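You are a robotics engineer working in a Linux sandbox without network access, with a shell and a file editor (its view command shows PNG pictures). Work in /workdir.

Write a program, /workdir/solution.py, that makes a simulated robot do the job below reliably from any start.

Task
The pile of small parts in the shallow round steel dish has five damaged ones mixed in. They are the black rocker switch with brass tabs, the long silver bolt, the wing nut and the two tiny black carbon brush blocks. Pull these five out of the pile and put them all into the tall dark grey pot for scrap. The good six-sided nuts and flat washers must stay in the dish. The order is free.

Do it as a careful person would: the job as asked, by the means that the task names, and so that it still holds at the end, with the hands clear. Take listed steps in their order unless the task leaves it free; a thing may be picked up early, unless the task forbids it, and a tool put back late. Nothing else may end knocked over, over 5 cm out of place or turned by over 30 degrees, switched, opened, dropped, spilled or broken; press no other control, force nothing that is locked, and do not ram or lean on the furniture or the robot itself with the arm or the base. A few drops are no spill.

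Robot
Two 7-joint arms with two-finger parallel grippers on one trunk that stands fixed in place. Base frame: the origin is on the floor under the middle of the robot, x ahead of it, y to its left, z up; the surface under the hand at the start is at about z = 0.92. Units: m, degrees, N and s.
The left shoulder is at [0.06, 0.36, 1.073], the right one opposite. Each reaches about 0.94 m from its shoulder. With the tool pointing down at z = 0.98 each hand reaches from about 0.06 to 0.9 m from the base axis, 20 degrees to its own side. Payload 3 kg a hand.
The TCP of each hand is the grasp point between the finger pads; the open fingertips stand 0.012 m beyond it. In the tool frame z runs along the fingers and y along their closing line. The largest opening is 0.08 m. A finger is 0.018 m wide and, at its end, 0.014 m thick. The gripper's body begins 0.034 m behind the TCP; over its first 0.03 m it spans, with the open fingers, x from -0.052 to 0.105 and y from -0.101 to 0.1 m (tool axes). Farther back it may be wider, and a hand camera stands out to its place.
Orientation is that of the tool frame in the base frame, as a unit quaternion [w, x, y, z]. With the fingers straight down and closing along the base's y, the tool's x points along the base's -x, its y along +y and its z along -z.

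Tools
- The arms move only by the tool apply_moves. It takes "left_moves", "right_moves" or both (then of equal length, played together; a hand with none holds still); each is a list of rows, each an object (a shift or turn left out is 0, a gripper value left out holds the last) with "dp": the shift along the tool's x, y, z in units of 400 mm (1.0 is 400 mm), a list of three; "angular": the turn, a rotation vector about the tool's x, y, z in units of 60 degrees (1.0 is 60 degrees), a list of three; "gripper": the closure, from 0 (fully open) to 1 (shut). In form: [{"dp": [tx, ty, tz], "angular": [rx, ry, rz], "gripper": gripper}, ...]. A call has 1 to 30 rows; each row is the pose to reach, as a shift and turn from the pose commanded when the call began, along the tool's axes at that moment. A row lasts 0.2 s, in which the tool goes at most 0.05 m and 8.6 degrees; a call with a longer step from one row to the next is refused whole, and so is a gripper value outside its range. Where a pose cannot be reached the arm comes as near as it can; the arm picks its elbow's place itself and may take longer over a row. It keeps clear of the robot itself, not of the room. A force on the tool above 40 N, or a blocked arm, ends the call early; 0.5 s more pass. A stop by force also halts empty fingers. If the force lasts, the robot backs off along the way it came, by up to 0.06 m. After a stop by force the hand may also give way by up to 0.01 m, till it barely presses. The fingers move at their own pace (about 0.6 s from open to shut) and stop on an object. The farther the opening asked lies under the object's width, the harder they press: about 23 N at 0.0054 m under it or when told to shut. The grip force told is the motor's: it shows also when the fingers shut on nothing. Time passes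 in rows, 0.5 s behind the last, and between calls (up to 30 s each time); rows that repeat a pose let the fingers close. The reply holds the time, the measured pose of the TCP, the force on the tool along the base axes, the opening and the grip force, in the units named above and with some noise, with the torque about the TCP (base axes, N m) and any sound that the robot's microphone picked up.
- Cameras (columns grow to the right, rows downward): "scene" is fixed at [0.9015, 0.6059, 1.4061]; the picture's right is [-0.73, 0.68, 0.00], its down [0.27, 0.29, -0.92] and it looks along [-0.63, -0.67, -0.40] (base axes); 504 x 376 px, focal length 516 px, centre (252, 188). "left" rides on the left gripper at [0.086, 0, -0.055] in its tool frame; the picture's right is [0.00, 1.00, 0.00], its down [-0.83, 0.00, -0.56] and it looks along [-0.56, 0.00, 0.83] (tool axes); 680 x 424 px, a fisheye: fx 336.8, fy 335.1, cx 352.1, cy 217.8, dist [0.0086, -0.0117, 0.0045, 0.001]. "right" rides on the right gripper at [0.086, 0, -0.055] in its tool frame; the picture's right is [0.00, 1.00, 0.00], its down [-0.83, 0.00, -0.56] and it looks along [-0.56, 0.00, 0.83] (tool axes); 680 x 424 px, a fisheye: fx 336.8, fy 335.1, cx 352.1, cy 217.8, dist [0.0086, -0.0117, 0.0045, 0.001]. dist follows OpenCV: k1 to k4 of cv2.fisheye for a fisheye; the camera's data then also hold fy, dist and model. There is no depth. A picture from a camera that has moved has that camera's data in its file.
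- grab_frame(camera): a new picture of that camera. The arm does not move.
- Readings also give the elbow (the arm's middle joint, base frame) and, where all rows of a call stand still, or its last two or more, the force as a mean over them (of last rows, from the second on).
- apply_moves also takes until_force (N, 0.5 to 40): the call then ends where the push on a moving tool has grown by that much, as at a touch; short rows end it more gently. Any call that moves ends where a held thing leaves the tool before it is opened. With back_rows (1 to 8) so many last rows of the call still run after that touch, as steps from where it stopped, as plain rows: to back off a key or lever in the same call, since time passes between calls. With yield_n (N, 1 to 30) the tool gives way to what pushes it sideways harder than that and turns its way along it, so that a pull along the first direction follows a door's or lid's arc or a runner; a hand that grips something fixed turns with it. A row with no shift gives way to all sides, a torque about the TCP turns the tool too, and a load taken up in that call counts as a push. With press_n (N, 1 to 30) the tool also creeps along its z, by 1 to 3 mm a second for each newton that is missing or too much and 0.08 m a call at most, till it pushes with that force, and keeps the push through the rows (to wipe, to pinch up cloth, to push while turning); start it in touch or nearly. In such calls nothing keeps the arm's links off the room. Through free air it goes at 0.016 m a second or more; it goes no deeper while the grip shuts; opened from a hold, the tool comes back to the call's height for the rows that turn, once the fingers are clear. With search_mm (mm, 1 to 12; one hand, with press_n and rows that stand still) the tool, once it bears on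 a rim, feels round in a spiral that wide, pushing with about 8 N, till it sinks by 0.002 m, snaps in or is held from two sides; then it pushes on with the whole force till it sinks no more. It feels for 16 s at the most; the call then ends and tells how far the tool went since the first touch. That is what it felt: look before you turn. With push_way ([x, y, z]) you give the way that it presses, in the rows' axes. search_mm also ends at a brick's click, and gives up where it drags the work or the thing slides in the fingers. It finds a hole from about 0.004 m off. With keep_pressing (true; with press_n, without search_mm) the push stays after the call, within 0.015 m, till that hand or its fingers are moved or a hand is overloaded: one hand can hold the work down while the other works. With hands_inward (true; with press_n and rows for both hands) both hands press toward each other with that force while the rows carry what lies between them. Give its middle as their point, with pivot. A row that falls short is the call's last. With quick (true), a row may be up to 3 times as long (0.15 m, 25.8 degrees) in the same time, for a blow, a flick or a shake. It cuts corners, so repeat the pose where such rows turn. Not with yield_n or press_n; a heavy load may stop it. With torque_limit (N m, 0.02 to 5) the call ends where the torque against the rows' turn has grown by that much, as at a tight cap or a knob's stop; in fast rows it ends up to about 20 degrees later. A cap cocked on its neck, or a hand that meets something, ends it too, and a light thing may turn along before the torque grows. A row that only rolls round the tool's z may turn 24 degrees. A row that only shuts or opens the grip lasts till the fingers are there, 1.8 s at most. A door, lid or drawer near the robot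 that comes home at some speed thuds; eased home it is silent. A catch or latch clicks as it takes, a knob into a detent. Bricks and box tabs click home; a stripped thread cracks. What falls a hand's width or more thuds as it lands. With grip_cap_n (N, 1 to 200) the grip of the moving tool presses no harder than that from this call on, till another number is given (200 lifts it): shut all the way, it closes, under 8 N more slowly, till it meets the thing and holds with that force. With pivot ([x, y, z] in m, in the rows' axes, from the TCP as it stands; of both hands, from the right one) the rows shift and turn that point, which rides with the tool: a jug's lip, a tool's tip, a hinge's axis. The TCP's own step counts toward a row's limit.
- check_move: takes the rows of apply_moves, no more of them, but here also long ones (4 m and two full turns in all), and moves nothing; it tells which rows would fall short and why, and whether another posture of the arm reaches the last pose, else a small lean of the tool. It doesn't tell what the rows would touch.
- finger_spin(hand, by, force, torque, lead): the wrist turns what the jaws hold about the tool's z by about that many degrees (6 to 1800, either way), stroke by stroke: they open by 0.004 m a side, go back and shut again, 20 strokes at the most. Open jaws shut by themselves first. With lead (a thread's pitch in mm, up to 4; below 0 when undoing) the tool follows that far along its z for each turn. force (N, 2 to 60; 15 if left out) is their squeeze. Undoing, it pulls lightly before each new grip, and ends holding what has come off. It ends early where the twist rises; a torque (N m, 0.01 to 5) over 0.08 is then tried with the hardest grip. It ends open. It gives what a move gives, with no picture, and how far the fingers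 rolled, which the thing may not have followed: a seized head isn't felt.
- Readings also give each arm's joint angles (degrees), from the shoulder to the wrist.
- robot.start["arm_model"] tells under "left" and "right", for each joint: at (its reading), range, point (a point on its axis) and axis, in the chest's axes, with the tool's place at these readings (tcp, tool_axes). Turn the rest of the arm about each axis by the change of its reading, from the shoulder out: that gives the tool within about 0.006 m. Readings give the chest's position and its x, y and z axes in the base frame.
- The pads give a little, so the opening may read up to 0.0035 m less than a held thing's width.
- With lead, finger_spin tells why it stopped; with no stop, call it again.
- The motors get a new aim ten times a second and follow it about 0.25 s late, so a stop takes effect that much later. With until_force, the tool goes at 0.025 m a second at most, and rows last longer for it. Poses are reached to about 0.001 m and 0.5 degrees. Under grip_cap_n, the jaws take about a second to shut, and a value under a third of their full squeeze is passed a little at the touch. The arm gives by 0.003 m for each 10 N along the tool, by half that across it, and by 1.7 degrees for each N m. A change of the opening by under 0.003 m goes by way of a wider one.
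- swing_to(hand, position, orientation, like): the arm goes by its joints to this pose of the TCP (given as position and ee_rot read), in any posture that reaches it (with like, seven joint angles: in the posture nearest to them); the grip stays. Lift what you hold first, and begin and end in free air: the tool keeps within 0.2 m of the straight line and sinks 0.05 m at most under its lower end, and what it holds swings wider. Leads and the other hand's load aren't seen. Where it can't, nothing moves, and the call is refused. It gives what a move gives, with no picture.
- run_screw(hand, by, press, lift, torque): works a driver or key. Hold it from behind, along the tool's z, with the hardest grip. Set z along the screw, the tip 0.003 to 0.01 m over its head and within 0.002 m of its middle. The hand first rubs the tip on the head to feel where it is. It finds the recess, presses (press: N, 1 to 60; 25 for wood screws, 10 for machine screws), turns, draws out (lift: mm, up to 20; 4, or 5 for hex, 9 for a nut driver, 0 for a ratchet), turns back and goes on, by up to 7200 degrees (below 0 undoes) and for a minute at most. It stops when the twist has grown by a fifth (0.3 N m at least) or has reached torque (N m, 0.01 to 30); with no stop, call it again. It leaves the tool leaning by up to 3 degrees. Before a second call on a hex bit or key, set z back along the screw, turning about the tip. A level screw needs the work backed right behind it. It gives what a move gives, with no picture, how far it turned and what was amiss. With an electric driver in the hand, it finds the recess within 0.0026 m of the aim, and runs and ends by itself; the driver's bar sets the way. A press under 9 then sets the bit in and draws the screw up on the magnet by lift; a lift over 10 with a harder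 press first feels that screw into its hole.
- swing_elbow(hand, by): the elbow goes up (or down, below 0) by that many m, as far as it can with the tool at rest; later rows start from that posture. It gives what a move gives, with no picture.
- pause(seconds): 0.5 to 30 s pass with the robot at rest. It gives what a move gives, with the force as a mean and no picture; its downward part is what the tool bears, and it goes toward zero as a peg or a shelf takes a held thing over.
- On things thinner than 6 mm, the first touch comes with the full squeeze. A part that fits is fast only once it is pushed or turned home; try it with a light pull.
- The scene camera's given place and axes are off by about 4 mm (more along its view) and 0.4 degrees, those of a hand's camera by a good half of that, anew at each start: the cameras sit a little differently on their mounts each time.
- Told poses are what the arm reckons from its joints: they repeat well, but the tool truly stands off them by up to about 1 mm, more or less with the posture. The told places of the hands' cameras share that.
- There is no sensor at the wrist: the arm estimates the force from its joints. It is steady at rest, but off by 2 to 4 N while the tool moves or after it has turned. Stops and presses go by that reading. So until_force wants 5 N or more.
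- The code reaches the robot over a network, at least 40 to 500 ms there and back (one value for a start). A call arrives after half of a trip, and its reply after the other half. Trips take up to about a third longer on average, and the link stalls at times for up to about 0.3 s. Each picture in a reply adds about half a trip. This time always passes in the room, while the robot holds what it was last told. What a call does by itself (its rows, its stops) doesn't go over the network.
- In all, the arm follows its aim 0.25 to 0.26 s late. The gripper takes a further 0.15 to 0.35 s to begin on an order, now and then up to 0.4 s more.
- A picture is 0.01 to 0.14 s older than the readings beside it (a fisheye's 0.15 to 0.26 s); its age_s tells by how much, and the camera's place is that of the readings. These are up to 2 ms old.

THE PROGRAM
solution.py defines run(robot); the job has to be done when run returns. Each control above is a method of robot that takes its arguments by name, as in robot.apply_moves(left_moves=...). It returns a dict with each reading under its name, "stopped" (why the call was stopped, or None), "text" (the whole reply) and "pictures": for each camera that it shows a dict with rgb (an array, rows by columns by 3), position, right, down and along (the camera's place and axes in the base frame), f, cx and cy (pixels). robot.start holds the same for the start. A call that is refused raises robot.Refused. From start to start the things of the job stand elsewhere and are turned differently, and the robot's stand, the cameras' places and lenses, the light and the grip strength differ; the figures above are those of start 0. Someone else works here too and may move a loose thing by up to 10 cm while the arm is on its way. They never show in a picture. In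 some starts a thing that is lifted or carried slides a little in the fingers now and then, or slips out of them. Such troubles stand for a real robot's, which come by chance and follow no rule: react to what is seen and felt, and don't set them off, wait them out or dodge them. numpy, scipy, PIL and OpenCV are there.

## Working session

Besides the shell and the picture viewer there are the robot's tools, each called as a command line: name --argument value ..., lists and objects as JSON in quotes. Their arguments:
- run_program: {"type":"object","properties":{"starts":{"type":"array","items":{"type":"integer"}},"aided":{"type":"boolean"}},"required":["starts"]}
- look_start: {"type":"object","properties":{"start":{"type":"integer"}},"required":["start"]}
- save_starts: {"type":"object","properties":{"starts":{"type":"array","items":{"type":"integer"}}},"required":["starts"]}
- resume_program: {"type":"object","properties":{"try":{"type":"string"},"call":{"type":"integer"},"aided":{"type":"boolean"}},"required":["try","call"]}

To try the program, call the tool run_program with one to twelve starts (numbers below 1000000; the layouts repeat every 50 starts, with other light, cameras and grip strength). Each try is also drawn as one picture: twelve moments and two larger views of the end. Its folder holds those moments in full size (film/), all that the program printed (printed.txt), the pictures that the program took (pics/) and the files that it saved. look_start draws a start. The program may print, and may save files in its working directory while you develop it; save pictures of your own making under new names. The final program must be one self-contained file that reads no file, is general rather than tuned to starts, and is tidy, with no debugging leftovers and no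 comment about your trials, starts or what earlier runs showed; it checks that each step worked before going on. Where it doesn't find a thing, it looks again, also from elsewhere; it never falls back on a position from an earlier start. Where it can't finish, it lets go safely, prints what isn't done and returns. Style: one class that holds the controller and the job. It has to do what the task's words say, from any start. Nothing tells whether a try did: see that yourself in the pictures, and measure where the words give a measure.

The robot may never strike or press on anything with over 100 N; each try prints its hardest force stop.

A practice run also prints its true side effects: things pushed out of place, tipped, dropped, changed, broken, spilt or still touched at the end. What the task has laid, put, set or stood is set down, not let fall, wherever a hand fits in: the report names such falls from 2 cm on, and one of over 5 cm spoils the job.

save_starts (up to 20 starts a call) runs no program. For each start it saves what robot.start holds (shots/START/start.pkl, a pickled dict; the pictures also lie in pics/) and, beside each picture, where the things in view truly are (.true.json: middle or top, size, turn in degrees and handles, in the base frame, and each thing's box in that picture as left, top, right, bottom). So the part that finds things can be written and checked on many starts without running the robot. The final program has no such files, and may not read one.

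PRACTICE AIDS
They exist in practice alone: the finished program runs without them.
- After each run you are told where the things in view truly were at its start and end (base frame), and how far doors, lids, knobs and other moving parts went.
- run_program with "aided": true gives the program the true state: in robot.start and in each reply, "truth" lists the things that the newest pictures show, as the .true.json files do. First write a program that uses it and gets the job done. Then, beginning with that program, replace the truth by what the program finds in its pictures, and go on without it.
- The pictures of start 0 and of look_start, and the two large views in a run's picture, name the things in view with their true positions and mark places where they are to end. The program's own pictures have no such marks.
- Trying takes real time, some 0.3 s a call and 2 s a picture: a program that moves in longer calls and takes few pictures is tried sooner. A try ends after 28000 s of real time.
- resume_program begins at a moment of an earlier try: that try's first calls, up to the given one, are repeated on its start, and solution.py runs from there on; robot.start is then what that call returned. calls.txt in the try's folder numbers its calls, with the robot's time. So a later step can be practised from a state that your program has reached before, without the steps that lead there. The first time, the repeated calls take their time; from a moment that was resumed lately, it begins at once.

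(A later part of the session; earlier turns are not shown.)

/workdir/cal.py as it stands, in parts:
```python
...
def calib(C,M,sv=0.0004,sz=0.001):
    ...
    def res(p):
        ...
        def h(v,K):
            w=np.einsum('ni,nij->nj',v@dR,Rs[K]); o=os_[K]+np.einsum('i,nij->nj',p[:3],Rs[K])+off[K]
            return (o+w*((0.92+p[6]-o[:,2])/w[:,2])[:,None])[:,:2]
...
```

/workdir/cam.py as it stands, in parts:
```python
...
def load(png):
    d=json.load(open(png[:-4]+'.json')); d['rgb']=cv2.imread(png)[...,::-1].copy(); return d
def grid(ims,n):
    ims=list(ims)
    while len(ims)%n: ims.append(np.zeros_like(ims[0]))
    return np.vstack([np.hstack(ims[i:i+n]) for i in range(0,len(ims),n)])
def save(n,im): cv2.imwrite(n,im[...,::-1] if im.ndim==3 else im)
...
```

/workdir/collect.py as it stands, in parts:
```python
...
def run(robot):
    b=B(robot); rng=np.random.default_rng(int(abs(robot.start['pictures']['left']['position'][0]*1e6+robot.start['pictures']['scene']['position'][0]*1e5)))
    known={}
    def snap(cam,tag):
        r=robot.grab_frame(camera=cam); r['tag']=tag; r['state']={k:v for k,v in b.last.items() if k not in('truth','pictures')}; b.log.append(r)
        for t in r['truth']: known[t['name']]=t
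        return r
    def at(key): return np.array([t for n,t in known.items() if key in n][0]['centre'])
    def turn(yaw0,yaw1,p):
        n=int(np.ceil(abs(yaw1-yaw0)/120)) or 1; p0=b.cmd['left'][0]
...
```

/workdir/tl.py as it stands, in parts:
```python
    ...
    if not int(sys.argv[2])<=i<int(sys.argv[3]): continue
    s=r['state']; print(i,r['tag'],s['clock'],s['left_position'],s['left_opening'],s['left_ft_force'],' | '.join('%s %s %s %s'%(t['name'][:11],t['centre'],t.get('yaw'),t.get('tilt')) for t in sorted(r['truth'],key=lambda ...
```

```bash
cd /workdir; cat > eye.py <<'E'
import itertools
import cv2
import numpy as np
from scipy.optimize import least_squares
from scipy.spatial.transform import Rotation

BENCH = 920.0

def unit(v):
    return v / np.linalg.norm(v, axis=-1, keepdims=True)

def camera(picture, mount):
    axes = np.array([picture['right'], picture['down'], picture['along']], float)
    return np.array(picture['position']) * 1000 + mount[:3] @ axes, Rotation.from_rotvec(mount[3:]).as_matrix() @ axes

def top_down(picture, mount, centre, half, cell):
    origin, axes = camera(picture, mount)
    steps = np.arange(-half, half, cell, dtype=np.float32)
    x, y = np.meshgrid(centre[0] + steps, centre[1] + steps, indexing='ij')
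    ray = (np.stack([x, y, np.full_like(x, centre[2])], -1) - origin) @ axes.T
    side = np.hypot(ray[..., 0], ray[..., 1]) + 1e-9
    angle = np.arctan2(side, ray[..., 2])
    bent = angle * np.polyval([*picture['dist'][::-1], 1], angle ** 2) / side
    u = (picture['f'] * bent * ray[..., 0] + picture['cx']).astype(np.float32)
    v = (picture['fy'] * bent * ray[..., 1] + picture['cy']).astype(np.float32)
    rows, columns = picture['rgb'].shape[:2]
    seen = (u > 2) & (u < columns - 3) & (v > 2) & (v < rows - 3)
    return cv2.remap(picture['rgb'].astype(np.float32), u, v, cv2.INTER_CUBIC, borderMode=cv2.BORDER_REPLICATE), seen, v

def calibrate(pictures, dish, verbose=False):
    half, patch, slack = 190, 20, 10
    grain = []
    for picture in pictures:
        image, seen, v = top_down(picture, np.zeros(6), [*dish, BENCH], half, 1.0)
        grey = np.log(image.mean(-1).clip(0) + 10)
        seen = (seen & (v < 295)).astype(np.uint8)
        cv2.circle(seen, (half, half), 85, 0, -1)
        grain.append((cv2.GaussianBlur(grey, (0, 0), 1) - cv2.GaussianBlur(grey, (0, 0), 5),
                      cv2.erode(seen, np.ones((2 * patch + 1,) * 2))))
    pairs, spots = [], []
    far = patch + slack
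    for (i, (a, in_a)), (j, (b, in_b)) in itertools.combinations(enumerate(grain), 2):
        for r, c in itertools.product(range(far, 2 * half - far, 20), repeat=2):
            if not (in_a[r, c] and in_b[r, c]):
                continue
            fit = cv2.matchTemplate(b[r - far:r + far + 1, c - far:c + far + 1],
                                    a[r - patch:r + patch + 1, c - patch:c + patch + 1], cv2.TM_CCOEFF_NORMED)
            y, x = np.unravel_index(fit.argmax(), fit.shape)
            if fit[y, x] < 0.5 or not (0 < y < 2 * slack and 0 < x < 2 * slack):
                continue
            before, after = fit[[y - 1, y], [x, x - 1]], fit[[y + 1, y], [x, x + 1]]
            sharpness = 2 * fit[y, x] - before - after
            if sharpness.min() > 0.02:
                spot = np.array([r, c]) - half + np.array(dish)
                pairs.append((i, j))
                spots.append([[*spot, BENCH], [*(spot + [y, x] + (after - before) / 2 / sharpness - slack), BENCH]])
    pairs = np.array(pairs)
    origin, axes = (np.array(a)[pairs] for a in zip(*(camera(p, np.zeros(6)) for p in pictures)))
    rays = np.einsum('nkij,nkj->nki', axes, np.array(spots) - origin)

    def misfit(mount):
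        start = origin + mount[:3] @ axes
        way = np.einsum('nki,nkij->nkj', rays @ Rotation.from_rotvec(mount[3:]).as_matrix(), axes)
        hit = start[..., :2] + way[..., :2] * (BENCH - start[..., 2:]) / way[..., 2:]
        gap = (hit[:, 0] - hit[:, 1]).ravel() / 0.4
        return np.r_[np.sign(gap) * np.sqrt(2 * np.log1p(gap ** 2 / 2)) * 0.5, mount[:3] / 2.5, mount[3:] / 0.004]
    r = least_squares(misfit, np.zeros(6), x_scale=[1, 1, 1, .005, .005, .005])
    if verbose:
        cov = np.linalg.inv(r.jac.T @ r.jac)
        print(len(pairs), np.bincount(pairs.ravel()), r.x[:3].round(2), np.degrees(r.x[3:]).round(2), 'sd', np.sqrt(np.diag(cov))[:3].round(2), 'res', (np.median(np.abs(r.fun[:-6])) * .8).round(2))
    return r.x
E
cat > mk.py <<'E'
import pickle,glob,time,os
from eye import *
os.makedirs('data',exist_ok=True)
for f in sorted(glob.glob('runs/01[23]_start*/log.pkl')+glob.glob('runs/009_start*/log.pkl')):
    L=pickle.load(open(f,'rb')); name=f.split('/')[1].replace('_start','_')
    P=lambda r:r['pictures']['left']
    tr={t['name']:t for r in L if r['tag'] in('mid','s0') for t in r['truth']}
    d=np.array(tr['steel parts dish']['centre'][:2])*1000
    t=time.time(); print(name,end=' ')
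    m=calibrate([P(r) for r in L if r['tag'] in('mid','s0')],d,True)
    groups=[];prev=None
    for r in L:
        if r['tag'][0] in 'sb' and r['tag']!='start' or r['tag']=='odd':
            if r['tag']!=prev: groups.append([])
            groups[-1].append(r)
        prev=r['tag']
    for k,g in enumerate(groups):
        T=[]
        for r in g[::-1]:
            for t in r['truth']:
                if 'size' in t and not any(t['name']==o['name'] and (t['name'] not in('nut','washer') or np.linalg.norm(np.subtract(t['centre'],o['centre']))<.004) for o in T): T.append(t)
        pickle.dump(dict(mount=m,pics=[P(r) for r in g],truth=T,at=np.array(g[0]['state']['left_position'])*1000),open(f'data/{name}_{k}{g[0]["tag"]}.pkl','wb'))
E
time python3 mk.py; ls data | wc -l
```

```text
009_1 224 [139  67  86  64  92] [2.95 0.33 1.93] [ 0.15 -0.03 -0.01] sd [0.39 0.12 0.29] res 0.18
009_12 235 [144  67  96  65  98] [-1.79  0.58 -6.38] [0.13 0.09 0.07] sd [0.4  0.13 0.31] res 0.21
009_2 235 [143  67  93  68  99] [ 1.83  2.35 -6.27] [ 0.22 -0.16 -0.1 ] sd [0.39 0.12 0.3 ] res 0.17
009_3 223 [138  62  89  60  97] [ 2.09  0.7  -1.62] [-0.07  0.06  0.1 ] sd [0.39 0.13 0.31] res 0.2
009_5 223 [138  68  85  64  91] [0.48 1.23 1.88] [0.07 0.02 0.05] sd [0.43 0.16 0.65] res 0.48
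009_6 221 [137  63  86  62  94] [3.31 1.49 0.32] [-0.18  0.07  0.05] sd [0.4  0.14 0.34] res 0.35
009_8 224 [137  66  88  63  94] [0.06 1.3  0.7 ] [-0.11 -0.1  -0.06] sd [0.39 0.13 0.32] res 0.28
012_13 404 [188 107 112  91  91 106 113] [-0.89  1.33 -5.25] [-0.02  0.04 -0.  ] sd [0.36 0.1  0.3 ] res 0.24
012_14 375 [180 107  92  74 103  95  99] [-2.53  1.41 -2.  ] [ 0.16 -0.09 -0.03] sd [0.38 0.12 0.4 ] res 0.45
012_15 386 [184 106  86  82 100 101 113] [-1.76  0.39  3.36] [-0.03 -0.19 -0.13] sd [0.37 0.12 0.35] res 0.44
012_16 399 [190 109  95  85 105 104 110] [1.69 2.72 2.79] [-0.18  0.1   0.13] sd [0.36 0.11 0.3 ] res 0.33
012_17 371 [180 107  87  76 102  89 101] [-0.82  0.65  0.13] [ 0.25  0.05 -0.02] sd [0.37 0.11 0.31] res 0.29
012_18 389 [177 110  91  85 101 100 114] [-1.21 -0.52 -8.25] [ 0.22 -0.06  0.02] sd [0.4  0.13 0.46] res 0.56
013_19 398 [189 113 100  85  97 106 106] [-2.36 -1.45 -1.87] [-0.21 -0.11 -0.08] sd [0.37 0.1  0.29] res 0.22
013_21 380 [180 107  95  77  98  99 104] [ -0.99   4.24 -15.29] [-0.12 -0.13 -0.15] sd [0.41 0.13 0.5 ] res 0.58
013_22 389 [184 110  90  83 100 101 110] [0.49 0.4  1.8 ] [ 0.13  0.04 -0.03] sd [0.36 0.1  0.3 ] res 0.27
56
real	0m7.890s
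user	0m6.590s
sys	0m1.369s
```

```bash
cd /workdir; cat > /tmp/a.py <<'E'
import sys; sys.path.insert(0,'/workdir')
import pickle,glob,inspect
import eye
from eye import *
src=inspect.getsource(eye.calibrate).split("    def misfit")[0]+"    return pairs,origin,axes,rays\n"
exec(src.replace('def calibrate','def collect'))
np.set_printoptions(suppress=True,precision=2,linewidth=200)
for f in sorted(glob.glob('runs/01[23]_start*/log.pkl')):
    L=pickle.load(open(f,'rb')); G=[r for r in L if r['tag'] in('mid','s0')]
    d=np.array([t for r in G for t in r['truth'] if 'dish' in t['name']][0]['centre'][:2])*1000
    pics=[r['pictures']['left'] for r in G]
    pairs,origin,axes,rays=collect(pics,d)
    def mis(p,focal,yaw):
        mount=p[:6]; q=rays.copy()
        if focal:
            th=np.arctan2(np.hypot(q[...,0],q[...,1]),q[...,2]); s=np.hypot(q[...,0],q[...,1]); th2=th*(1+p[6])
            q=np.stack([q[...,0]/s*np.sin(th2),q[...,1]/s*np.sin(th2),np.cos(th2)],-1)
        start=origin+mount[:3]@axes
        way=np.einsum('nki,nkij->nkj',q@Rotation.from_rotvec(mount[3:]).as_matrix(),axes)
        hit=start[...,:2]+way[...,:2]*(BENCH-start[...,2:])/way[...,2:]
        if yaw:
            z=(hit[...,0]-d[0]+1j*(hit[...,1]-d[1]))*np.exp(1j*p[7:14][pairs]); hit=np.stack([z.real,z.imag],-1)
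        gap=(hit[:,0]-hit[:,1]).ravel()/.4
        return np.r_[np.sign(gap)*np.sqrt(2*np.log1p(gap**2/2))*.5,mount[:3]/2.5,mount[3:]/.004,p[6]/.02,p[7:]/.01]
    print(f[5:16],'f',pics[0]['f'],'age',[round(p.get('age_s',0),2) for p in pics[:2]],'dt',round(G[2]['state']['clock']-G[1]['state']['clock'],2))
    for fo,ya in((1,0),(0,1),(1,1)):
        r=least_squares(mis,np.zeros(14),args=(fo,ya),x_scale=[1,1,1]+[.005]*11)
        print('   ',r.x[:3],np.degrees(r.x[3:6]),'foc%%%.2f'%(r.x[6]*100),np.degrees(r.x[7:]) if ya else '','res %.2f'%(np.median(np.abs(r.fun[:-14]))*.8))
E
python3 /tmp/a.py
```

```text
012_start13 f 336.8 age [0.24, 0.22] dt 2.5
    [-0.89  1.36 -4.49] [-0.02  0.04  0.01] foc%0.35  res 0.25
    [-0.79  1.16 -5.59] [0.03 0.06 0.02] foc%0.00 [ 0.12  0.14 -0.08 -0.08  0.01 -0.03 -0.08] res 0.17
    [-0.8   1.21 -4.57] [0.02 0.06 0.02] foc%0.45 [ 0.12  0.12 -0.08 -0.06 -0.01 -0.04 -0.06] res 0.17
012_start14 f 336.8 age [0.22, 0.25] dt 2.3
    [-2.5   1.37 -3.55] [ 0.15 -0.09 -0.04] foc%-0.76  res 0.42
    [-2.7   1.31 -1.91] [ 0.15 -0.12 -0.06] foc%0.00 [ 0.28  0.07  0.02 -0.05 -0.19 -0.   -0.13] res 0.32
    [-2.69  1.35 -1.31] [ 0.14 -0.11 -0.06] foc%0.27 [ 0.29  0.06  0.03 -0.04 -0.19 -0.   -0.12] res 0.32
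012_start15 f 336.8 age [0.23, 0.21] dt 2.6
    [-1.86  0.37  0.88] [-0.05 -0.2  -0.15] foc%-1.11  res 0.43
    [-1.56  0.55  3.61] [-0.06 -0.13 -0.14] foc%0.00 [ 0.18  0.21 -0.12 -0.2  -0.22 -0.03  0.1 ] res 0.29
    [-1.6   0.47  2.12] [-0.05 -0.14 -0.15] foc%-0.64 [ 0.18  0.23 -0.1  -0.21 -0.2  -0.04  0.09] res 0.31
012_start16 f 336.8 age [0.23, 0.23] dt 3.1
    [1.71 2.72 2.12] [-0.18  0.11  0.13] foc%-0.34  res 0.33
    [1.79 2.4  2.55] [-0.09  0.14  0.11] foc%0.00 [ 0.12  0.34  0.12 -0.13 -0.16 -0.19 -0.09] res 0.16
    [1.78 2.37 1.71] [-0.09  0.14  0.11] foc%-0.40 [ 0.11  0.35  0.11 -0.14 -0.15 -0.19 -0.1 ] res 0.16
012_start17 f 336.8 age [0.18, 0.16] dt 2.4
    [-0.82  0.65  0.18] [ 0.25  0.05 -0.02] foc%0.02  res 0.29
    [-0.7   0.64  0.21] [0.23 0.06 0.02] foc%0.00 [ 0.06  0.02 -0.12 -0.1  -0.12  0.19  0.08] res 0.18
    [-0.7   0.65  0.55] [0.23 0.06 0.02] foc%0.16 [ 0.06  0.01 -0.12 -0.09 -0.13  0.18  0.08] res 0.18
012_start18 f 336.8 age [0.21, 0.24] dt 2.1
    [-1.17 -0.45 -5.81] [ 0.19 -0.05  0.02] foc%0.78  res 0.56
    [-1.   -0.27 -9.13] [0.2  0.04 0.08] foc%0.00 [-0.01 -0.3   0.03 -0.09  0.13 -0.13  0.36] res 0.26
    [-0.99 -0.17 -7.36] [0.16 0.05 0.08] foc%0.53 [ 0.01 -0.29  0.03 -0.08  0.13 -0.13  0.37] res 0.25
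013_start19 f 336.8 age [0.24, 0.25] dt 3.1
    [-2.36 -1.45 -1.92] [-0.21 -0.11 -0.08] foc%-0.02  res 0.22
    [-2.28 -1.44 -1.96] [-0.21 -0.09 -0.09] foc%0.00 [ 0.09  0.    0.03  0.03 -0.1  -0.05 -0.01] res 0.16
    [-2.28 -1.4  -1.43] [-0.22 -0.09 -0.09] foc%0.24 [ 0.09 -0.01  0.04  0.05 -0.11 -0.05  0.  ] res 0.16
013_start21 f 336.8 age [0.25, 0.23] dt 2.1
    [-0.89  4.53 -7.91] [-0.29 -0.12 -0.16] foc%2.02  res 0.63
    [ -1.68   4.17 -14.52] [-0.16 -0.31 -0.21] foc%0.00 [ 0.24  0.21  0.11 -0.29 -0.32  0.03  0.06] res 0.54
    [ -1.6    4.4  -10.62] [-0.21 -0.3  -0.19] foc%1.52 [ 0.22  0.11  0.17 -0.19 -0.4   0.03  0.14] res 0.55
013_start22 f 336.8 age [0.23, 0.25] dt 2.4
    [0.46 0.35 0.02] [ 0.13  0.04 -0.04] foc%-0.80  res 0.27
    [0.36 0.14 1.32] [ 0.22  0.02 -0.03] foc%0.00 [ 0.07  0.06  0.05 -0.14  0.15 -0.1  -0.07] res 0.24
    [ 0.3   0.03 -1.19] [ 0.22  0.01 -0.04] foc%-1.16 [ 0.07  0.11  0.02 -0.19  0.21 -0.08 -0.12] res 0.22
```

```bash
cd /workdir; sed -i "s/m=calibrate(\[P(r) for r in L if r\['tag'\] in('mid','s0')\],d,True)/m=calibrate([P(r) for r in L if r['tag'] in(('s0',) if name in('012_18','013_21','012_14','009_5') else ('mid','s0'))],d,name in('012_18','013_21','012_14','009_5'))/" mk.py; python3 mk.py | tr -s ' ' | cut -c1-200; ls data | tr '\n' ' '; cat > /tmp/a.py <<'E'
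import sys; sys.path.insert(0,'/workdir')
from cam import *
from eye import *
ims=[]
for f,key in (('012_17_0s0','wing'),('012_17_4s4','wing'),('012_14_4s4','wing'),('012_17_0s0','used c'),('012_17_4s4','used c')):
    D=pickle.load(open(f'data/{f}.pkl','rb'))
    t=[t for t in D['truth'] if key in t['name']][0]; print(t)
    c=np.array(t['centre'])*1000
    h=25 if key=='wing' else 12.5
    for p in D['pics']: ims.append(top_down(p,D['mount'],c,h,h/125)[0].clip(0,255).astype(np.uint8)[:250,:250])
save('v/a.png',grid(ims,6))
E
python3 /tmp/a.py
```

```text
009_1 009_12 009_2 009_3 009_5 85 [39 46 39 46] [-0.26 1.72 1.26] [-0.06 -0.12 -0.08] sd [0.46 0.46 2.47] res 0.28
009_6 009_8 012_13 012_14 195 [71 62 56 70 59 72] [-2.38 0.55 3.89] [ 0.17 -0.04 -0.06] sd [0.39 0.39 2.43] res 0.36
012_15 012_16 012_17 012_18 212 [75 64 66 70 64 85] [-0.18 -2.13 2.53] [0.24 0.18 0.1 ] sd [0.41 0.38 2.46] res 0.48
013_19 013_21 200 [71 63 59 68 61 78] [-0.87 1.38 3.07] [-0.06 -0.11 -0.1 ] sd [0.4 0.41 2.43] res 0.45
013_22 
009_12_0s0.pkl 009_12_1odd.pkl 009_1_0s0.pkl 009_1_1odd.pkl 009_2_0s0.pkl 009_3_0s0.pkl 009_3_1odd.pkl 009_5_0s0.pkl 009_5_1odd.pkl 009_6_0s0.pkl 009_6_1odd.pkl 009_8_0s0.pkl 009_8_1odd.pkl 009_8_2odd.pkl 009_8_3odd.pkl 009_8_4odd.pkl 009_8_5odd.pkl 012_13_0s0.pkl 012_13_1s1.pkl 012_13_2s2.pkl 012_13_3s3.pkl 012_13_4s4.pkl 012_14_0s0.pkl 012_14_1s1.pkl 012_14_2s2.pkl 012_14_3s3.pkl 012_14_4s4.pkl 012_15_0s0.pkl 012_15_1s1.pkl 012_15_2s2.pkl 012_15_3s3.pkl 012_15_4s4.pkl 012_16_0s0.pkl 012_16_1s1.pkl 012_16_2s2.pkl 012_16_3s3.pkl 012_16_4s4.pkl 012_17_0s0.pkl 012_17_1s1.pkl 012_17_2s2.pkl 012_17_3s3.pkl 012_17_4s4.pkl 012_18_0s0.pkl 012_18_1s1.pkl 012_18_2s2.pkl 012_18_3s3.pkl 012_18_4s4.pkl 013_19_0s0.pkl 013_19_1bench1.pkl 013_19_2bench4.pkl 013_21_0s0.pkl 013_21_1bench1.pkl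 013_21_2bench4.pkl 013_22_0s0.pkl 013_22_1bench1.pkl 013_22_2bench4.pkl {'name': 'wing nut', 'centre': [0.422, -0.1, 0.944], 'size': [0.038, 0.012, 0.019], 'yaw': 90.0, 'tilt': 0, 'foot_top_z': [0.934, 0.953]}
{'name': 'wing nut', 'centre': [0.443, -0.096, 0.942], 'size': [0.038, 0.012, 0.019], 'yaw': 150.0, 'tilt': 83, 'foot_top_z': [0.928, 0.957]}
{'name': 'wing nut', 'centre': [0.49, -0.127, 0.941], 'size': [0.038, 0.012, 0.019], 'yaw': 96.0, 'tilt': 90, 'foot_top_z': [0.93, 0.952]}
{'name': 'used carbon brush', 'centre': [0.442, -0.067, 0.942], 'size': [0.014, 0.006, 0.016], 'yaw': 90.0, 'tilt': 0, 'foot_top_z': [0.934, 0.95]}
{'name': 'used carbon brush', 'centre': [0.498, -0.074, 0.938], 'size': [0.014, 0.006, 0.016], 'yaw': -57.0, 'tilt': 90, 'foot_top_z': [0.934, 0.943]}
```

View /workdir/v/a.png

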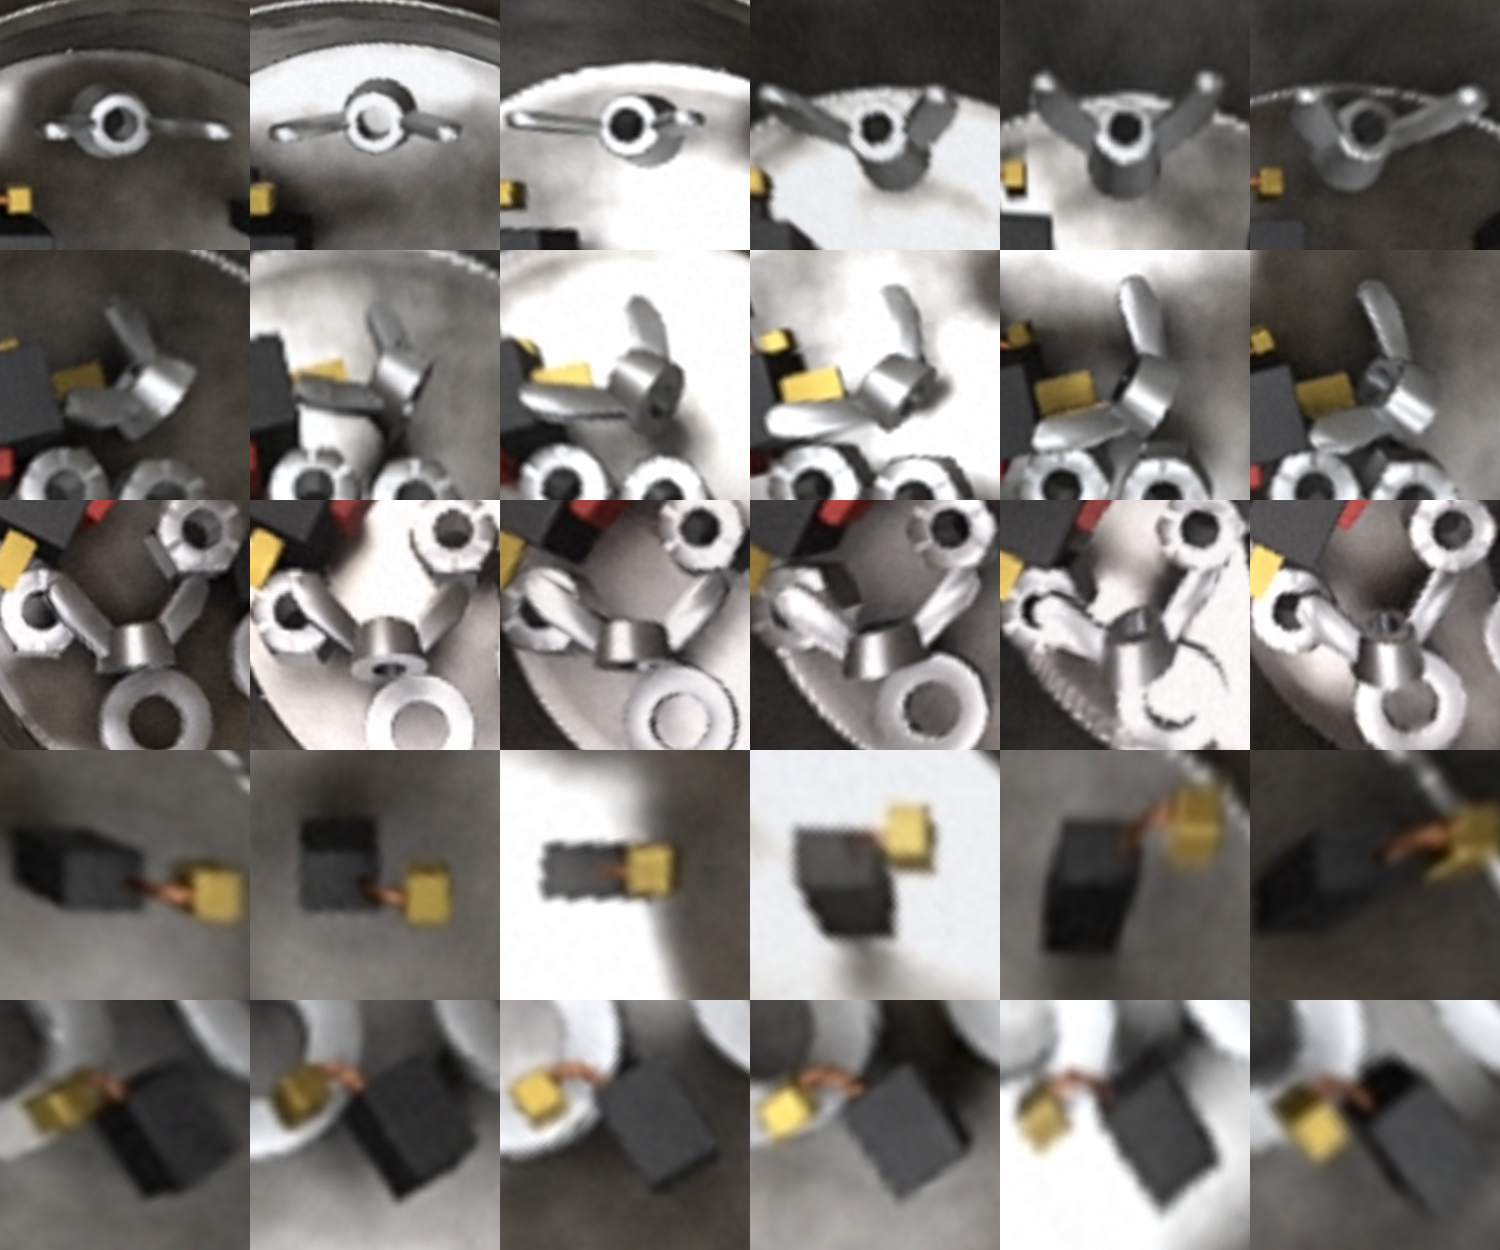

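```bash
cd /workdir; cat >> eye.py <<'E'


from types import SimpleNamespace
from scipy.spatial import ConvexHull

STEEL, BLACK, BRASS, RED, THREAD = range(5)
F = np.float32


def box(x, y, z):
    return np.array(list(itertools.product(x, y, z)), float)


def turned(profile, sides=24):
    angle = np.arange(sides) * 2 * np.pi / sides
    return np.array([[r * np.cos(a), r * np.sin(a), z] for r, z in profile for a in angle])


def brush(length, cap, w=4.0, t=3.0, c=(2.0, 2.4, 1.8)):
    return [(BLACK, box([-w, w], [-t, t], [0, length])),
            (BRASS, box([-c[0], c[0]], [-c[1], c[1]], [-c[2], c[2]]) + [cap[0], 0, cap[1]])]


def wing(side, a=5.5, b=4.0, length=19.5, tilt=42, w=3.4, t=1.4):
    leaf = turned([(0.55, 0), (0.9, 0.25), (1, 0.55), (0.8, 0.85), (0.35, 1)], 8) * [w, t, length]
    return (Rotation.from_euler('y', tilt, degrees=True).apply(leaf) + [a, 0, b]) * [side, 1, 1]


def shapes(q={}):
    g = q.get
    return {
        'switch': [(BLACK, box([-g('sx', 16), g('sx', 16)], [-g('sy', 9), g('sy', 9)], [0, g('sz', 14)])),
                   *[(BRASS, box([15 * s, g('tx', 27) * s], [g('ty0', -3.5), g('ty1', 3.5)], [g('tz', 10) - .5, g('tz', 10) + .5])) for s in (-1, 1)],
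                   (RED, np.array([[x, y, z] for x, top in ((g('rx0', -6.5), g('r0', 14)), (g('rx1', 6.5), g('r1', 12))) for y in (-8, -top) for z in (g('rz0', 2), g('rz1', 12))]))],
        'long brush': brush(g('ul', 10), (g('ucx', 8), g('ucz', 14.2)), g('bw', 4), g('bt', 3), (g('c0', 2), g('c1', 2.4), g('c2', 1.8))),
        'short brush': brush(g('wl', 7), (g('wcx', 8), g('wcz', 13)), g('bw', 4), g('bt', 3), (g('c0', 2), g('c1', 2.4), g('c2', 1.8))),
        'bolt': [(STEEL, turned([(g('hr', 9.8), 0), (g('hr', 9.8), g('hh', 6.4))], 6)), (THREAD, turned([(g('br', 5), 6), (g('br', 5), g('bl', 57.5))], 16))],
        'wing nut': [(STEEL, turned([(g('w0', 7.2), 0), (g('w1', 5.5), g('wh', 8))], 16)), (STEEL, turned([(g('wr', 3.2), -.2), (g('wr', 3.2), g('wh', 8) + .2)], 12)),
                     *[(STEEL, wing(s, g('wa', 5.5), g('wb', 4), g('wL', 19.5), g('wt', 42), g('ww', 3.4), g('wk', 1.4))) for s in (-1, 1)]],
        'nut': [(STEEL, turned([(g('nr', 9.3), 0), (g('nr', 9.3), g('nh', 7.6))], 6)), (STEEL, turned([(g('ni', 4.2), -.2), (g('ni', 4.2), g('nh', 7.6) + .2)], 16))],
        'washer': [(STEEL, turned([(g('ar', 12), 0), (g('ar', 12), g('ah', 2.5))])), (STEEL, turned([(g('ai', 6), -.2), (g('ai', 6), g('ah', 2.5) + .2)], 16))],
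    }


def pick_evenly(weight, count):
    total = np.cumsum(weight)
    return np.searchsorted(total, (np.arange(count) * 0.618034 % 1 + 1e-6) * total[-1])


def build_model(solids, rng, only=None):
    corners = np.vstack([points for _, points in solids])
    middle = (corners.min(0) + corners.max(0)) / 2
    hulls = [ConvexHull(points - middle) for _, points in solids]
    edges, skin = [], []
    for (paint, _), hull in zip(solids, hulls):
        for face, (triangle, neighbours) in enumerate(zip(hull.simplices, hull.neighbors)):
            normal, vertex = hull.equations[face, :3], hull.points[triangle]
            area = np.linalg.norm(np.cross(vertex[1] - vertex[0], vertex[2] - vertex[0])) / 2
            for share in rng.dirichlet([1, 1, 1], int(area / 2 + rng.random())):
                skin.append([*share @ vertex, *normal, paint])
            for k, other in enumerate(neighbours):
                a, b = vertex[k - 1], vertex[k - 2]
                if other > face and normal @ hull.equations[other, :3] < 0.999:
                    length = np.linalg.norm(b - a)
                    count = int(length / 1.5) + 1
                    for share in (np.arange(count) + 0.5) / count:
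                        edges.append([*(a + share * (b - a)), *(b - a) / length, *normal, *hull.equations[other, :3], length / count])
    edges, skin = np.array(edges, F), np.array(skin, F)
    skin = skin[rng.permutation(len(skin))[:600]]
    planes = [np.unique(hull.equations.round(3), axis=0).astype(F) for hull in hulls]
    points = np.vstack([edges[:, :3], skin[:, :3]])
    heights = [points @ p[:, :3].T + p[:, 3] + 0.1 for p in planes]
    paints = [p for p in np.unique(skin[:, 6]) if p != STEEL]
    outline, patches = np.zeros((729, 96, 2, 3), F), np.zeros((729, 36, 3), F)
    coats = np.zeros((729, 36), int)
    for index, cell in enumerate(itertools.product(range(-4, 5), repeat=3)):
        if not 3.1 < np.linalg.norm(cell) < 4.9 or only is not None and index not in only:
            continue
        way = unit(np.array(cell) + [0.01, 0.02, 0.03]).astype(F)
        shown = np.ones(len(points), bool)
        for plane, height in zip(planes, heights):
            rate = plane[:, :3] @ way
            reach = -height / rate
            shown &= reach[:, rate > 0].min(1) < np.maximum(reach[:, rate < 0].max(1), 0)
        one, two = edges[:, 6:9], edges[:, 9:12]
        weight = np.where((one @ way) * (two @ way) < 0, 1, 0.6 * ((one * two).sum(1) < 0.6))
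        weight = weight * shown[:len(edges)] * edges[:, 12] * np.linalg.norm(np.cross(edges[:, 3:6], way), axis=1)
        chosen = edges[pick_evenly(weight, 96)]
        outline[index] = np.stack([chosen[:, :3], chosen[:, :3] + chosen[:, 3:6]], 1)
        if paints:
            weight = shown[len(edges):] * (skin[:, 3:6] @ way).clip(0) * (skin[:, 6] != STEEL)
            for paint in paints:
                weight[skin[:, 6] == paint] /= weight[skin[:, 6] == paint].sum() + 1
            chosen = skin[pick_evenly(weight, 36)]
            patches[index], coats[index] = chosen[:, :3], chosen[:, 6]
    whole = ConvexHull(corners - middle)
    mass = sum(h.volume * h.points[h.vertices].mean(0) for h in hulls) / sum(h.volume for h in hulls)
    rests = []
    for triangle, plane in zip(whole.simplices, whole.equations):
        if np.linalg.solve((whole.points[triangle] - mass).T, plane[:3]).min() > -1e-6:
            rests.append(Rotation.align_vectors([[0, 0, -1]], [plane[:3]])[0])
    feet = np.vstack([whole.points[whole.vertices], skin[:20, :3]]).astype(F)
    return SimpleNamespace(outline=outline, patches=patches if paints else None, coats=coats, rests=Rotation.concatenate(rests), feet=feet,
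                           solids=[h.points for h in hulls], size=np.linalg.norm(feet, axis=1).max(), mass=mass, middle=middle)


def ramp(value, low, high):
    return np.clip((value - low) / (high - low), 0, 1)


PAR = dict(sig=1.1, tau=4.0, fine=1.2, coarse=3.5, wide=4, colour=0.5)


def make_view(picture, mount, centre, half, cell):
    image, seen, _ = top_down(picture, mount, centre, half, cell)
    blur = lambda a, sigma: cv2.GaussianBlur(a, (0, 0), sigma)
    soft = blur(image, PAR['sig'])
    slope = (cv2.Sobel(soft, -1, 0, 1) + 1j * cv2.Sobel(soft, -1, 1, 0)) / 8
    tensor = (slope ** 2).mean(-1)
    steep = np.sqrt(np.abs(tensor))
    across = np.sqrt(tensor) / (steep + 1e-6)
    rows, columns = np.indices(steep.shape, F)
    crest = seen.copy()
    for sign in (-1, 1):
        crest &= steep >= cv2.remap(steep, columns + sign * across.imag, rows + sign * across.real, cv2.INTER_LINEAR)
    sharp = (steep - 0.7 * blur(steep, PAR['wide'])).clip(0) / 0.4
    edge = -crest.astype(F) * sharp / (sharp + PAR['tau']) * across ** 2
    r, g, b = np.moveaxis(blur(image, 0.7).clip(0), -1, 0)
    grey = (r + g + b) / 3
    brass, red = ramp((g - b) / (g + 25), 0.2, 0.4), ramp((r - g) / (r + 25), 0.25, 0.45)
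    grain = blur(np.abs(image.mean(-1) - blur(image.mean(-1), 1.5)), 2.5)
    paint = np.stack([0 * r, ramp(grey, 150, 80) * (1 - brass) * (1 - red), brass, red, ramp(grain, 1.5, 7)], -1) * seen[..., None]
    view = SimpleNamespace(origin=camera(picture, mount)[0].astype(F), corner=np.subtract(centre[:2], half).astype(F), level=centre[2], cell=cell,
                           edge=edge.astype(np.complex64), paint=paint.astype(F), seen=seen, image=image)
    spread(view)
    return view


def spread(view):
    view.maps = []
    for sigma in (PAR['coarse'], PAR['fine']):
        edge = cv2.GaussianBlur(view.edge.view(F).reshape(*view.edge.shape, 2), (0, 0), sigma) * F(2.5 * sigma)
        paint = np.stack([cv2.GaussianBlur(view.paint[..., k], (0, 0), sigma * 0.7) for k in range(5)], -1)
        view.maps.append((edge.view(np.complex64).ravel(), paint.ravel()))


def pixels(view, points):
    grow = (view.origin[2] - F(view.level)) / F(view.cell) / np.maximum(view.origin[2] - points[..., 2], F(5))
    shift = (view.origin[:2] - view.corner) / F(view.cell)
    return (points[..., 0] - view.origin[0]) * grow + shift[0], (points[..., 1] - view.origin[1]) * grow + shift[1]


def match(model, turn, place, views, level, count, parts=False):
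    turn, place = turn.astype(F), place.astype(F)
    back = turn.transpose(0, 2, 1).copy()
    total = np.zeros((2, len(place)), F)
    for view in views:
        edge, paint = view.maps[level]
        size = len(view.edge)
        index = lambda u, v: (u + F(0.5)).astype(np.int32).clip(0, size - 1) * size + (v + F(0.5)).astype(np.int32).clip(0, size - 1)
        way = np.einsum('ni,nij->nj', unit(view.origin - place), turn)
        cell = (way * 4 + 4.5).astype(int) @ [81, 9, 1]
        u, v = pixels(view, model.outline[cell, :count].reshape(len(place), -1, 3) @ back + place[:, None])
        du, dv = u[:, 1::2] - u[:, ::2], v[:, 1::2] - v[:, ::2]
        found = edge[index(u[:, ::2], v[:, ::2])]
        total[0] += ((found.real * (du * du - dv * dv) + found.imag * 2 * du * dv) / (du * du + dv * dv + F(1e-6))).mean(1)
        if model.patches is not None:
            u, v = pixels(view, model.patches[cell, :count // 2] @ back + place[:, None])
            total[1] += paint[index(u, v) * 5 + model.coats[cell, :count // 2]].mean(1) - 0.8
    total /= len(views)
    return total if parts else total[0] + PAR['colour'] * total[1]


def ground(points, dish):
    radius = np.hypot(points[..., 0] - dish[0], points[..., 1] - dish[1])
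    return np.where(radius < 75, 934 + ((radius - 62) * 3).clip(0, 27.5), BENCH)


def scatter(model, centre, radius, dish, count, rng):
    lean = rng.normal(size=(count, 3)) * [1, 1, 0] * rng.choice([0, 0, 0.15, 0.5], (count, 1))
    turn = (Rotation.from_rotvec(rng.uniform(0, 2 * np.pi, (count, 1)) * [0, 0, 1]) * Rotation.from_rotvec(lean)
            * model.rests[rng.integers(len(model.rests), size=count)]).as_matrix().astype(F)
    spot = radius * np.sqrt(rng.random(count)) * np.exp(2j * np.pi * rng.random(count))
    place = np.stack([centre[0] + spot.real, centre[1] + spot.imag, np.zeros(count)], -1).astype(F)
    feet = model.feet[::len(model.feet) // 24 + 1] @ turn.transpose(0, 2, 1) + place[:, None]
    place[:, 2] = (ground(feet, dish) - feet[..., 2]).max(1) + rng.choice([0, 0, 0, 2.5], count)
    return turn, place


def climb(model, turn, place, views, level, count, steps, tries, rng, free=np.ones(6)):
    each = np.arange(len(place))
    for step in steps:
        kick = rng.normal(size=(len(place), tries, 6)) * step * free * (rng.random((len(place), tries, 6)) < 0.6)
        kick[:, 0] = 0
        turns = Rotation.from_rotvec(kick[..., 3:].reshape(-1, 3) * 1.6 / model.size).as_matrix().reshape(-1, tries, 3, 3) @ turn[:, None]
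        places = place[:, None] + kick[..., :3]
        score = match(model, turns.reshape(-1, 3, 3), places.reshape(-1, 3), views, level, count).reshape(-1, tries)
        best = score.argmax(1)
        turn, place = turns[each, best], places[each, best]
    return turn, place, score[each, best]


def best_apart(turn, place, score, count, crowd):
    kept = []
    for i in np.argsort(-score)[:count * 30]:
        if (np.linalg.norm(place[kept] - place[i], axis=1) < 6).sum() < crowd:
            kept.append(i)
    kept = kept[:count]
    return turn[kept], place[kept], score[kept]


def search(model, views, centre, radius, dish, count, rng):
    turn, place = scatter(model, centre, radius, dish, count, rng)
    score = np.concatenate([match(model, turn[i:i + 2000], place[i:i + 2000], views, 0, 20) for i in range(0, count, 2000)])
    turn, place, _ = best_apart(turn, place, score, 200, 16)
    turn, place, _ = best_apart(*climb(model, turn, place, views, 0, 32, [2, 2, 1.5, 1.5, 1, 1], 12, rng), 50, 6)
    turn, place, _ = best_apart(*climb(model, turn, place, views, 1, 48, np.geomspace(1.2, 0.4, 10), 16, rng), 14, 2)
    return climb(model, turn, place, views, 1, 96, np.geomspace(0.8, 0.12, 14), 20, rng)
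E
cat > dev.py <<'E'
import pickle,glob,time,sys
from eye import *
import eye
from cam import grid,save
np.set_printoptions(suppress=True,precision=2,linewidth=200)
NAMES={'switch':'spare switch','long brush':'used carbon brush','short brush':'worn carbon brush','bolt':'bolt','wing nut':'wing nut','nut':'nut','washer':'washer'}
def data(n,half=90,cell=0.4):
    D=pickle.load(open(f'data/{n}.pkl','rb'))
    D['dish']=np.array([t for t in D['truth'] if 'dish' in t['name']][0]['centre'])*1000
    D['centre']=[*D['dish'][:2],940] if 'bench' not in n else [*D['at'][:2],926]
    D['views']=[make_view(p,D['mount'],D['centre'],half,cell) for p in D['pics']]
    return D
def truths(D,k): return np.array([t['centre'] for t in D['truth'] if t['name']==NAMES[k]]).reshape(-1,3)*1000
def draw(views,items,zoom=1.3,crop=None):
    ims=[]
    for v in views:
        im=cv2.resize(v.image.clip(0,255).astype(np.uint8),None,fx=zoom,fy=zoom,interpolation=cv2.INTER_CUBIC)
        for j,(m,R,p) in enumerate(items):
            cell=(unit(v.origin-p)@R*4+4.5).astype(int)@[81,9,1]
            u,w=pixels(v,m.outline[cell,:,0]@R.T+p)
            for a,b in zip(u,w): cv2.circle(im,(int(round((b+.5)*zoom-.5)),int(round((a+.5)*zoom-.5))),1 if zoom<3 else 1,[(0,255,0),(255,0,255),(0,255,255),(255,128,0),(60,60,255)][j%5],-1)
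        if crop is not None:
            u,w=pixels(v,crop[0]); h=int(crop[1]/v.cell*zoom); im=cv2.getRectSubPix(im,(2*h,2*h),(float(w*zoom),float(u*zoom)))
        ims.append(im)
    return ims
E
cat > /tmp/a.py <<'E'
import sys; sys.path.insert(0,'/workdir')
from dev import *
rng=np.random.default_rng(0)
M={}
for k,s in shapes().items():
    t=time.time(); M[k]=build_model(s,rng); print(k,len(M[k].rests),round(time.time()-t,1),end='; ')
pickle.dump(M,open('models.pkl','wb'))
for n in('012_17_0s0','012_14_4s4'):
    t=time.time(); D=data(n); print('\nviews',time.time()-t)
    for k,m in M.items():
        t=time.time(); R,p,s=search(m,D['views'],D['dish'],66,D['dish'],80000 if k not in('nut','washer') else 20000,rng)
        R,p,s=best_apart(R,p,s,5,1); T=truths(D,k)
        e=[(q-T)[np.linalg.norm(q-T,axis=1).argmin()] for q in p]
        print(k,round(time.time()-t,1),' '.join('%.2f(%s)'%(a,np.round(b,1) if np.linalg.norm(b)<5 else 'x') for a,b in zip(s,e)),match(m,R[:1],p[:1],D['views'],1,96,True).ravel())
v=D['views'][1]; e=v.maps[1][0].reshape(v.edge.shape)
hsv=np.stack([(np.angle(e)/np.pi*90+90),np.full(e.shape,255),np.abs(e).clip(0,1)*255],-1).astype(np.uint8)
save('v/a.png',grid([v.image.clip(0,255).astype(np.uint8),cv2.cvtColor(hsv,cv2.COLOR_HSV2RGB),(v.paint[...,[3,2,1]]*255).astype(np.uint8),(v.paint[...,[4,4,4]]*255).astype(np.uint8)],2))
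E
python3 /tmp/a.py
```

```text
switch 5 0.1; long brush 6 0.1; short brush 6 0.1; bolt 10 0.1; wing nut 16 0.1; nut 16 0.1; washer 52 0.1; 
views 0.600217342376709
switch 3.3 0.36([ 2.1 -0.8 -0.4]) -0.01(x) -0.02(x) -0.02(x) -0.02(x) [ 0.37 -0.01]
long brush 2.7 0.38([-0.4 -0.3  0.2]) 0.19(x) 0.17(x) 0.17(x) 0.14(x) [ 0.4  -0.05]
short brush 2.7 0.34(x) 0.25([-0.2 -1.   0.3]) 0.19(x) 0.18(x) 0.16(x) [ 0.35 -0.03]
bolt 3.4 0.38([-1.3  0.  -1.7]) 0.21([-0.4 -1.9  4.1]) 0.20(x) 0.17(x) 0.16(x) [0.33 0.09]
wing nut 2.5 0.35([ 0.4 -0.5 -0.7]) 0.19(x) 0.18(x) 0.18(x) 0.17(x) [0.35 0.  ]
nut 2.0 0.50([-0.3 -0.5 -0.5]) 0.49([-0.2 -0.3 -0. ]) 0.49([-0.5 -0.4 -0.1]) 0.28(x) 0.27(x) [0.5 0. ]
washer 1.9 0.69([-0.5 -0.4  0. ]) 0.64([-0.6 -0.4  0.1]) 0.61([-0.1 -0.4 -0.3]) 0.29(x) 0.27(x) [0.69 0.  ]

views 0.7907071113586426
switch 3.9 0.27([ 2.3  4.1 -1.1]) 0.07(x) 0.01(x) 0.00(x) -0.00(x) [ 0.29 -0.04]
long brush 3.6 0.21(x) 0.18(x) 0.17(x) 0.16(x) 0.14([-0.2 -0.5 -0.2]) [0.15 0.13]
short brush 3.4 0.25(x) 0.22(x) 0.19(x) 0.17(x) 0.15(x) [0.16 0.17]
bolt 3.6 0.34([ 0.7  0.4 -2.8]) 0.27(x) 0.23(x) 0.20(x) 0.17(x) [0.28 0.13]
wing nut 3.5 0.38([-1.4  1.6 -0.1]) 0.21(x) 0.19(x) 0.18(x) 0.17(x) [0.38 0.  ]
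nut 2.2 0.49([ 0.4 -0.6 -0.9]) 0.47([-0.4  0.2 -0.7]) 0.30([-1.   2.7 -0.6]) 0.26(x) 0.26(x) [0.49 0.  ]
washer 1.9 0.49([-1.8  0.8 -0.6]) 0.30(x) 0.27(x) 0.27(x) 0.27(x) [0.49 0.  ]
```

View /workdir/v/a.png

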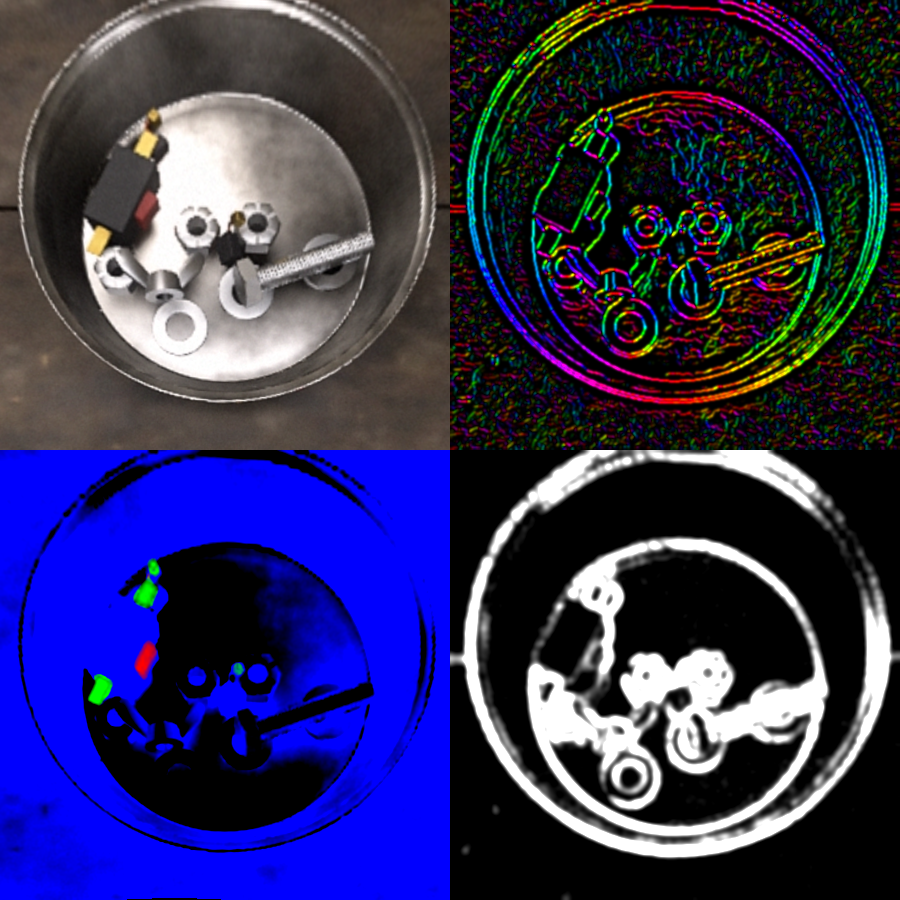

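```bash
cd /workdir; sed -i "s/np.zeros((729, 96, 2, 3), F)/np.zeros((729, PAR.get('n', 96), 2, 3), F)/; s/edges\[pick_evenly(weight, 96)\]/edges[pick_evenly(weight, PAR.get('n', 96))]/" eye.py
cat > fitdim.py <<'E'
from dev import *
import re,inspect
cv2.setNumThreads(1)
rng=np.random.default_rng(0)
src=inspect.getsource(eye.shapes)
q={k:float(v) for k,v in re.findall(r"g\('(\w+)', (-?[\d.]+)\)",src)}
import os,json
if os.path.exists('dims.json'): q.update(json.load(open('dims.json')))
groups={'switch':'sx sy sz tx ty0 ty1 tz rx0 rx1 r0 r1 rz0 rz1','long brush':'ul ucx ucz bw bt c0 c1 c2','short brush':'wl wcx wcz','bolt':'hr hh br bl','wing nut':'w0 w1 wh wr wa wb wL wt ww wk','nut':'nr nh ni','washer':'ar ah ai'}
sets=['009_1_0s0','009_2_0s0','009_12_0s0','012_13_0s0','012_17_0s0','013_19_0s0','013_22_0s0','012_17_4s4','012_13_4s4','013_22_2bench4','013_19_2bench4','009_12_1odd','009_8_1odd','009_8_4odd']
DD=[data(n) for n in sets]
M=pickle.load(open('models.pkl','rb'))
for k in sys.argv[1].split(','):
    m=build_model(shapes(q)[k],np.random.default_rng(0)); obs=[]
    for D in DD:
        for T in truths(D,k)[:1]:
            if np.linalg.norm(T[:2]-D['centre'][:2])>70: continue
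            R,p,s=search(m,D['views'],T,2,D['dish'],3000,rng); ok=np.linalg.norm(p-T,axis=1)<3.5
            if not ok.any(): continue
            i=np.where(ok,s,-1).argmax()
            if s[i]>.2: obs.append([D,R[i:i+1],p[i:i+1]-R[i]@m.middle])
    PAR['n']=400; PAR['colour']=0.2
    def ev(q,update=False):
        m=build_model(shapes(q)[k],np.random.default_rng(0)); tot=0; r=np.random.default_rng(1)
        for o in obs:
            R,p,s=climb(m,o[1],o[2]+o[1][0]@m.middle,o[0]['views'],1,400,[.3,.2,.15,.1,.07,.05]*(3 if update else 1),14,r); tot+=s[0]
            if update: o[1],o[2]=R,p-R[0]@m.middle
        return tot/len(obs)
    print(k,len(obs),round(ev(q,True),3),end=' -> ')
    for d in (1.0,.6,.4,.25,.15):
        for n in groups[k].split():
            dd=d*(4 if n=='wt' else 1)*(.5 if n in('wk','ah') else 1); c=ev(q)
            f=[ev({**q,n:q[n]+s*dd}) for s in(-1,1)]
            if max(f)>c: q[n]=round(q[n]+dd*(1 if f[1]>f[0] else -1),2); ev(q,True)
        print(round(ev(q,True),3),end=' ')
    print({n:q[n] for n in groups[k].split()},flush=True)
    old=json.load(open('dims.json')) if os.path.exists('dims.json') else {}
    json.dump({**old,**{n:q[n] for n in groups[k].split()}},open('dims.json','w'))
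    PAR['n']=96; PAR['colour']=.5
E
export OMP_NUM_THREADS=1 OPENBLAS_NUM_THREADS=1; free -m | head -2; time python3 fitdim.py "switch,bolt,nut,washer,long brush,short brush,wing nut"
```

```text
               total        used        free      shared  buff/cache   available
Mem:            3984         337        3178          13         693        3647
switch 12 0.33 -> 0.378 0.391 0.407 0.407 0.408 {'sx': 16.0, 'sy': 8.6, 'sz': 13.0, 'tx': 27.0, 'ty0': -2.5, 'ty1': 3.1, 'tz': 9.4, 'rx0': -5.75, 'rx1': 5.5, 'r0': 12.4, 'r1': 13.2, 'rz0': 2.0, 'rz1': 11.0}
bolt 9 0.349 -> 0.359 0.359 0.371 0.376 0.376 {'hr': 9.8, 'hh': 6.15, 'br': 4.6, 'bl': 56.5}
nut 12 0.458 -> 0.459 0.459 0.482 0.482 0.482 {'nr': 9.7, 'nh': 7.6, 'ni': 4.2}
washer 12 0.554 -> 0.565 0.572 0.597 0.6 0.614 {'ar': 11.75, 'ah': 1.3, 'ai': 6.15}
long brush 12 0.37 -> 0.379 0.387 0.395 0.395 0.402 {'ul': 10.0, 'ucx': 8.0, 'ucz': 13.2, 'bw': 3.85, 'bt': 3.0, 'c0': 1.6, 'c1': 1.8, 'c2': 1.4}
short brush 10 0.241 -> 0.267 0.29 0.291 0.291 0.291 {'wl': 5.4, 'wcx': 8.6, 'wcz': 13.0}
wing nut 12 0.33 -> 0.383 0.394 0.403 0.406 0.406 {'w0': 7.95, 'w1': 6.3, 'wh': 8.0, 'wr': 3.6, 'wa': 5.5, 'wb': 4.0, 'wL': 17.5, 'wt': 42.0, 'ww': 3.4, 'wk': 1.9}
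real	4m7.046s
user	4m3.957s
sys	0m2.603s
```

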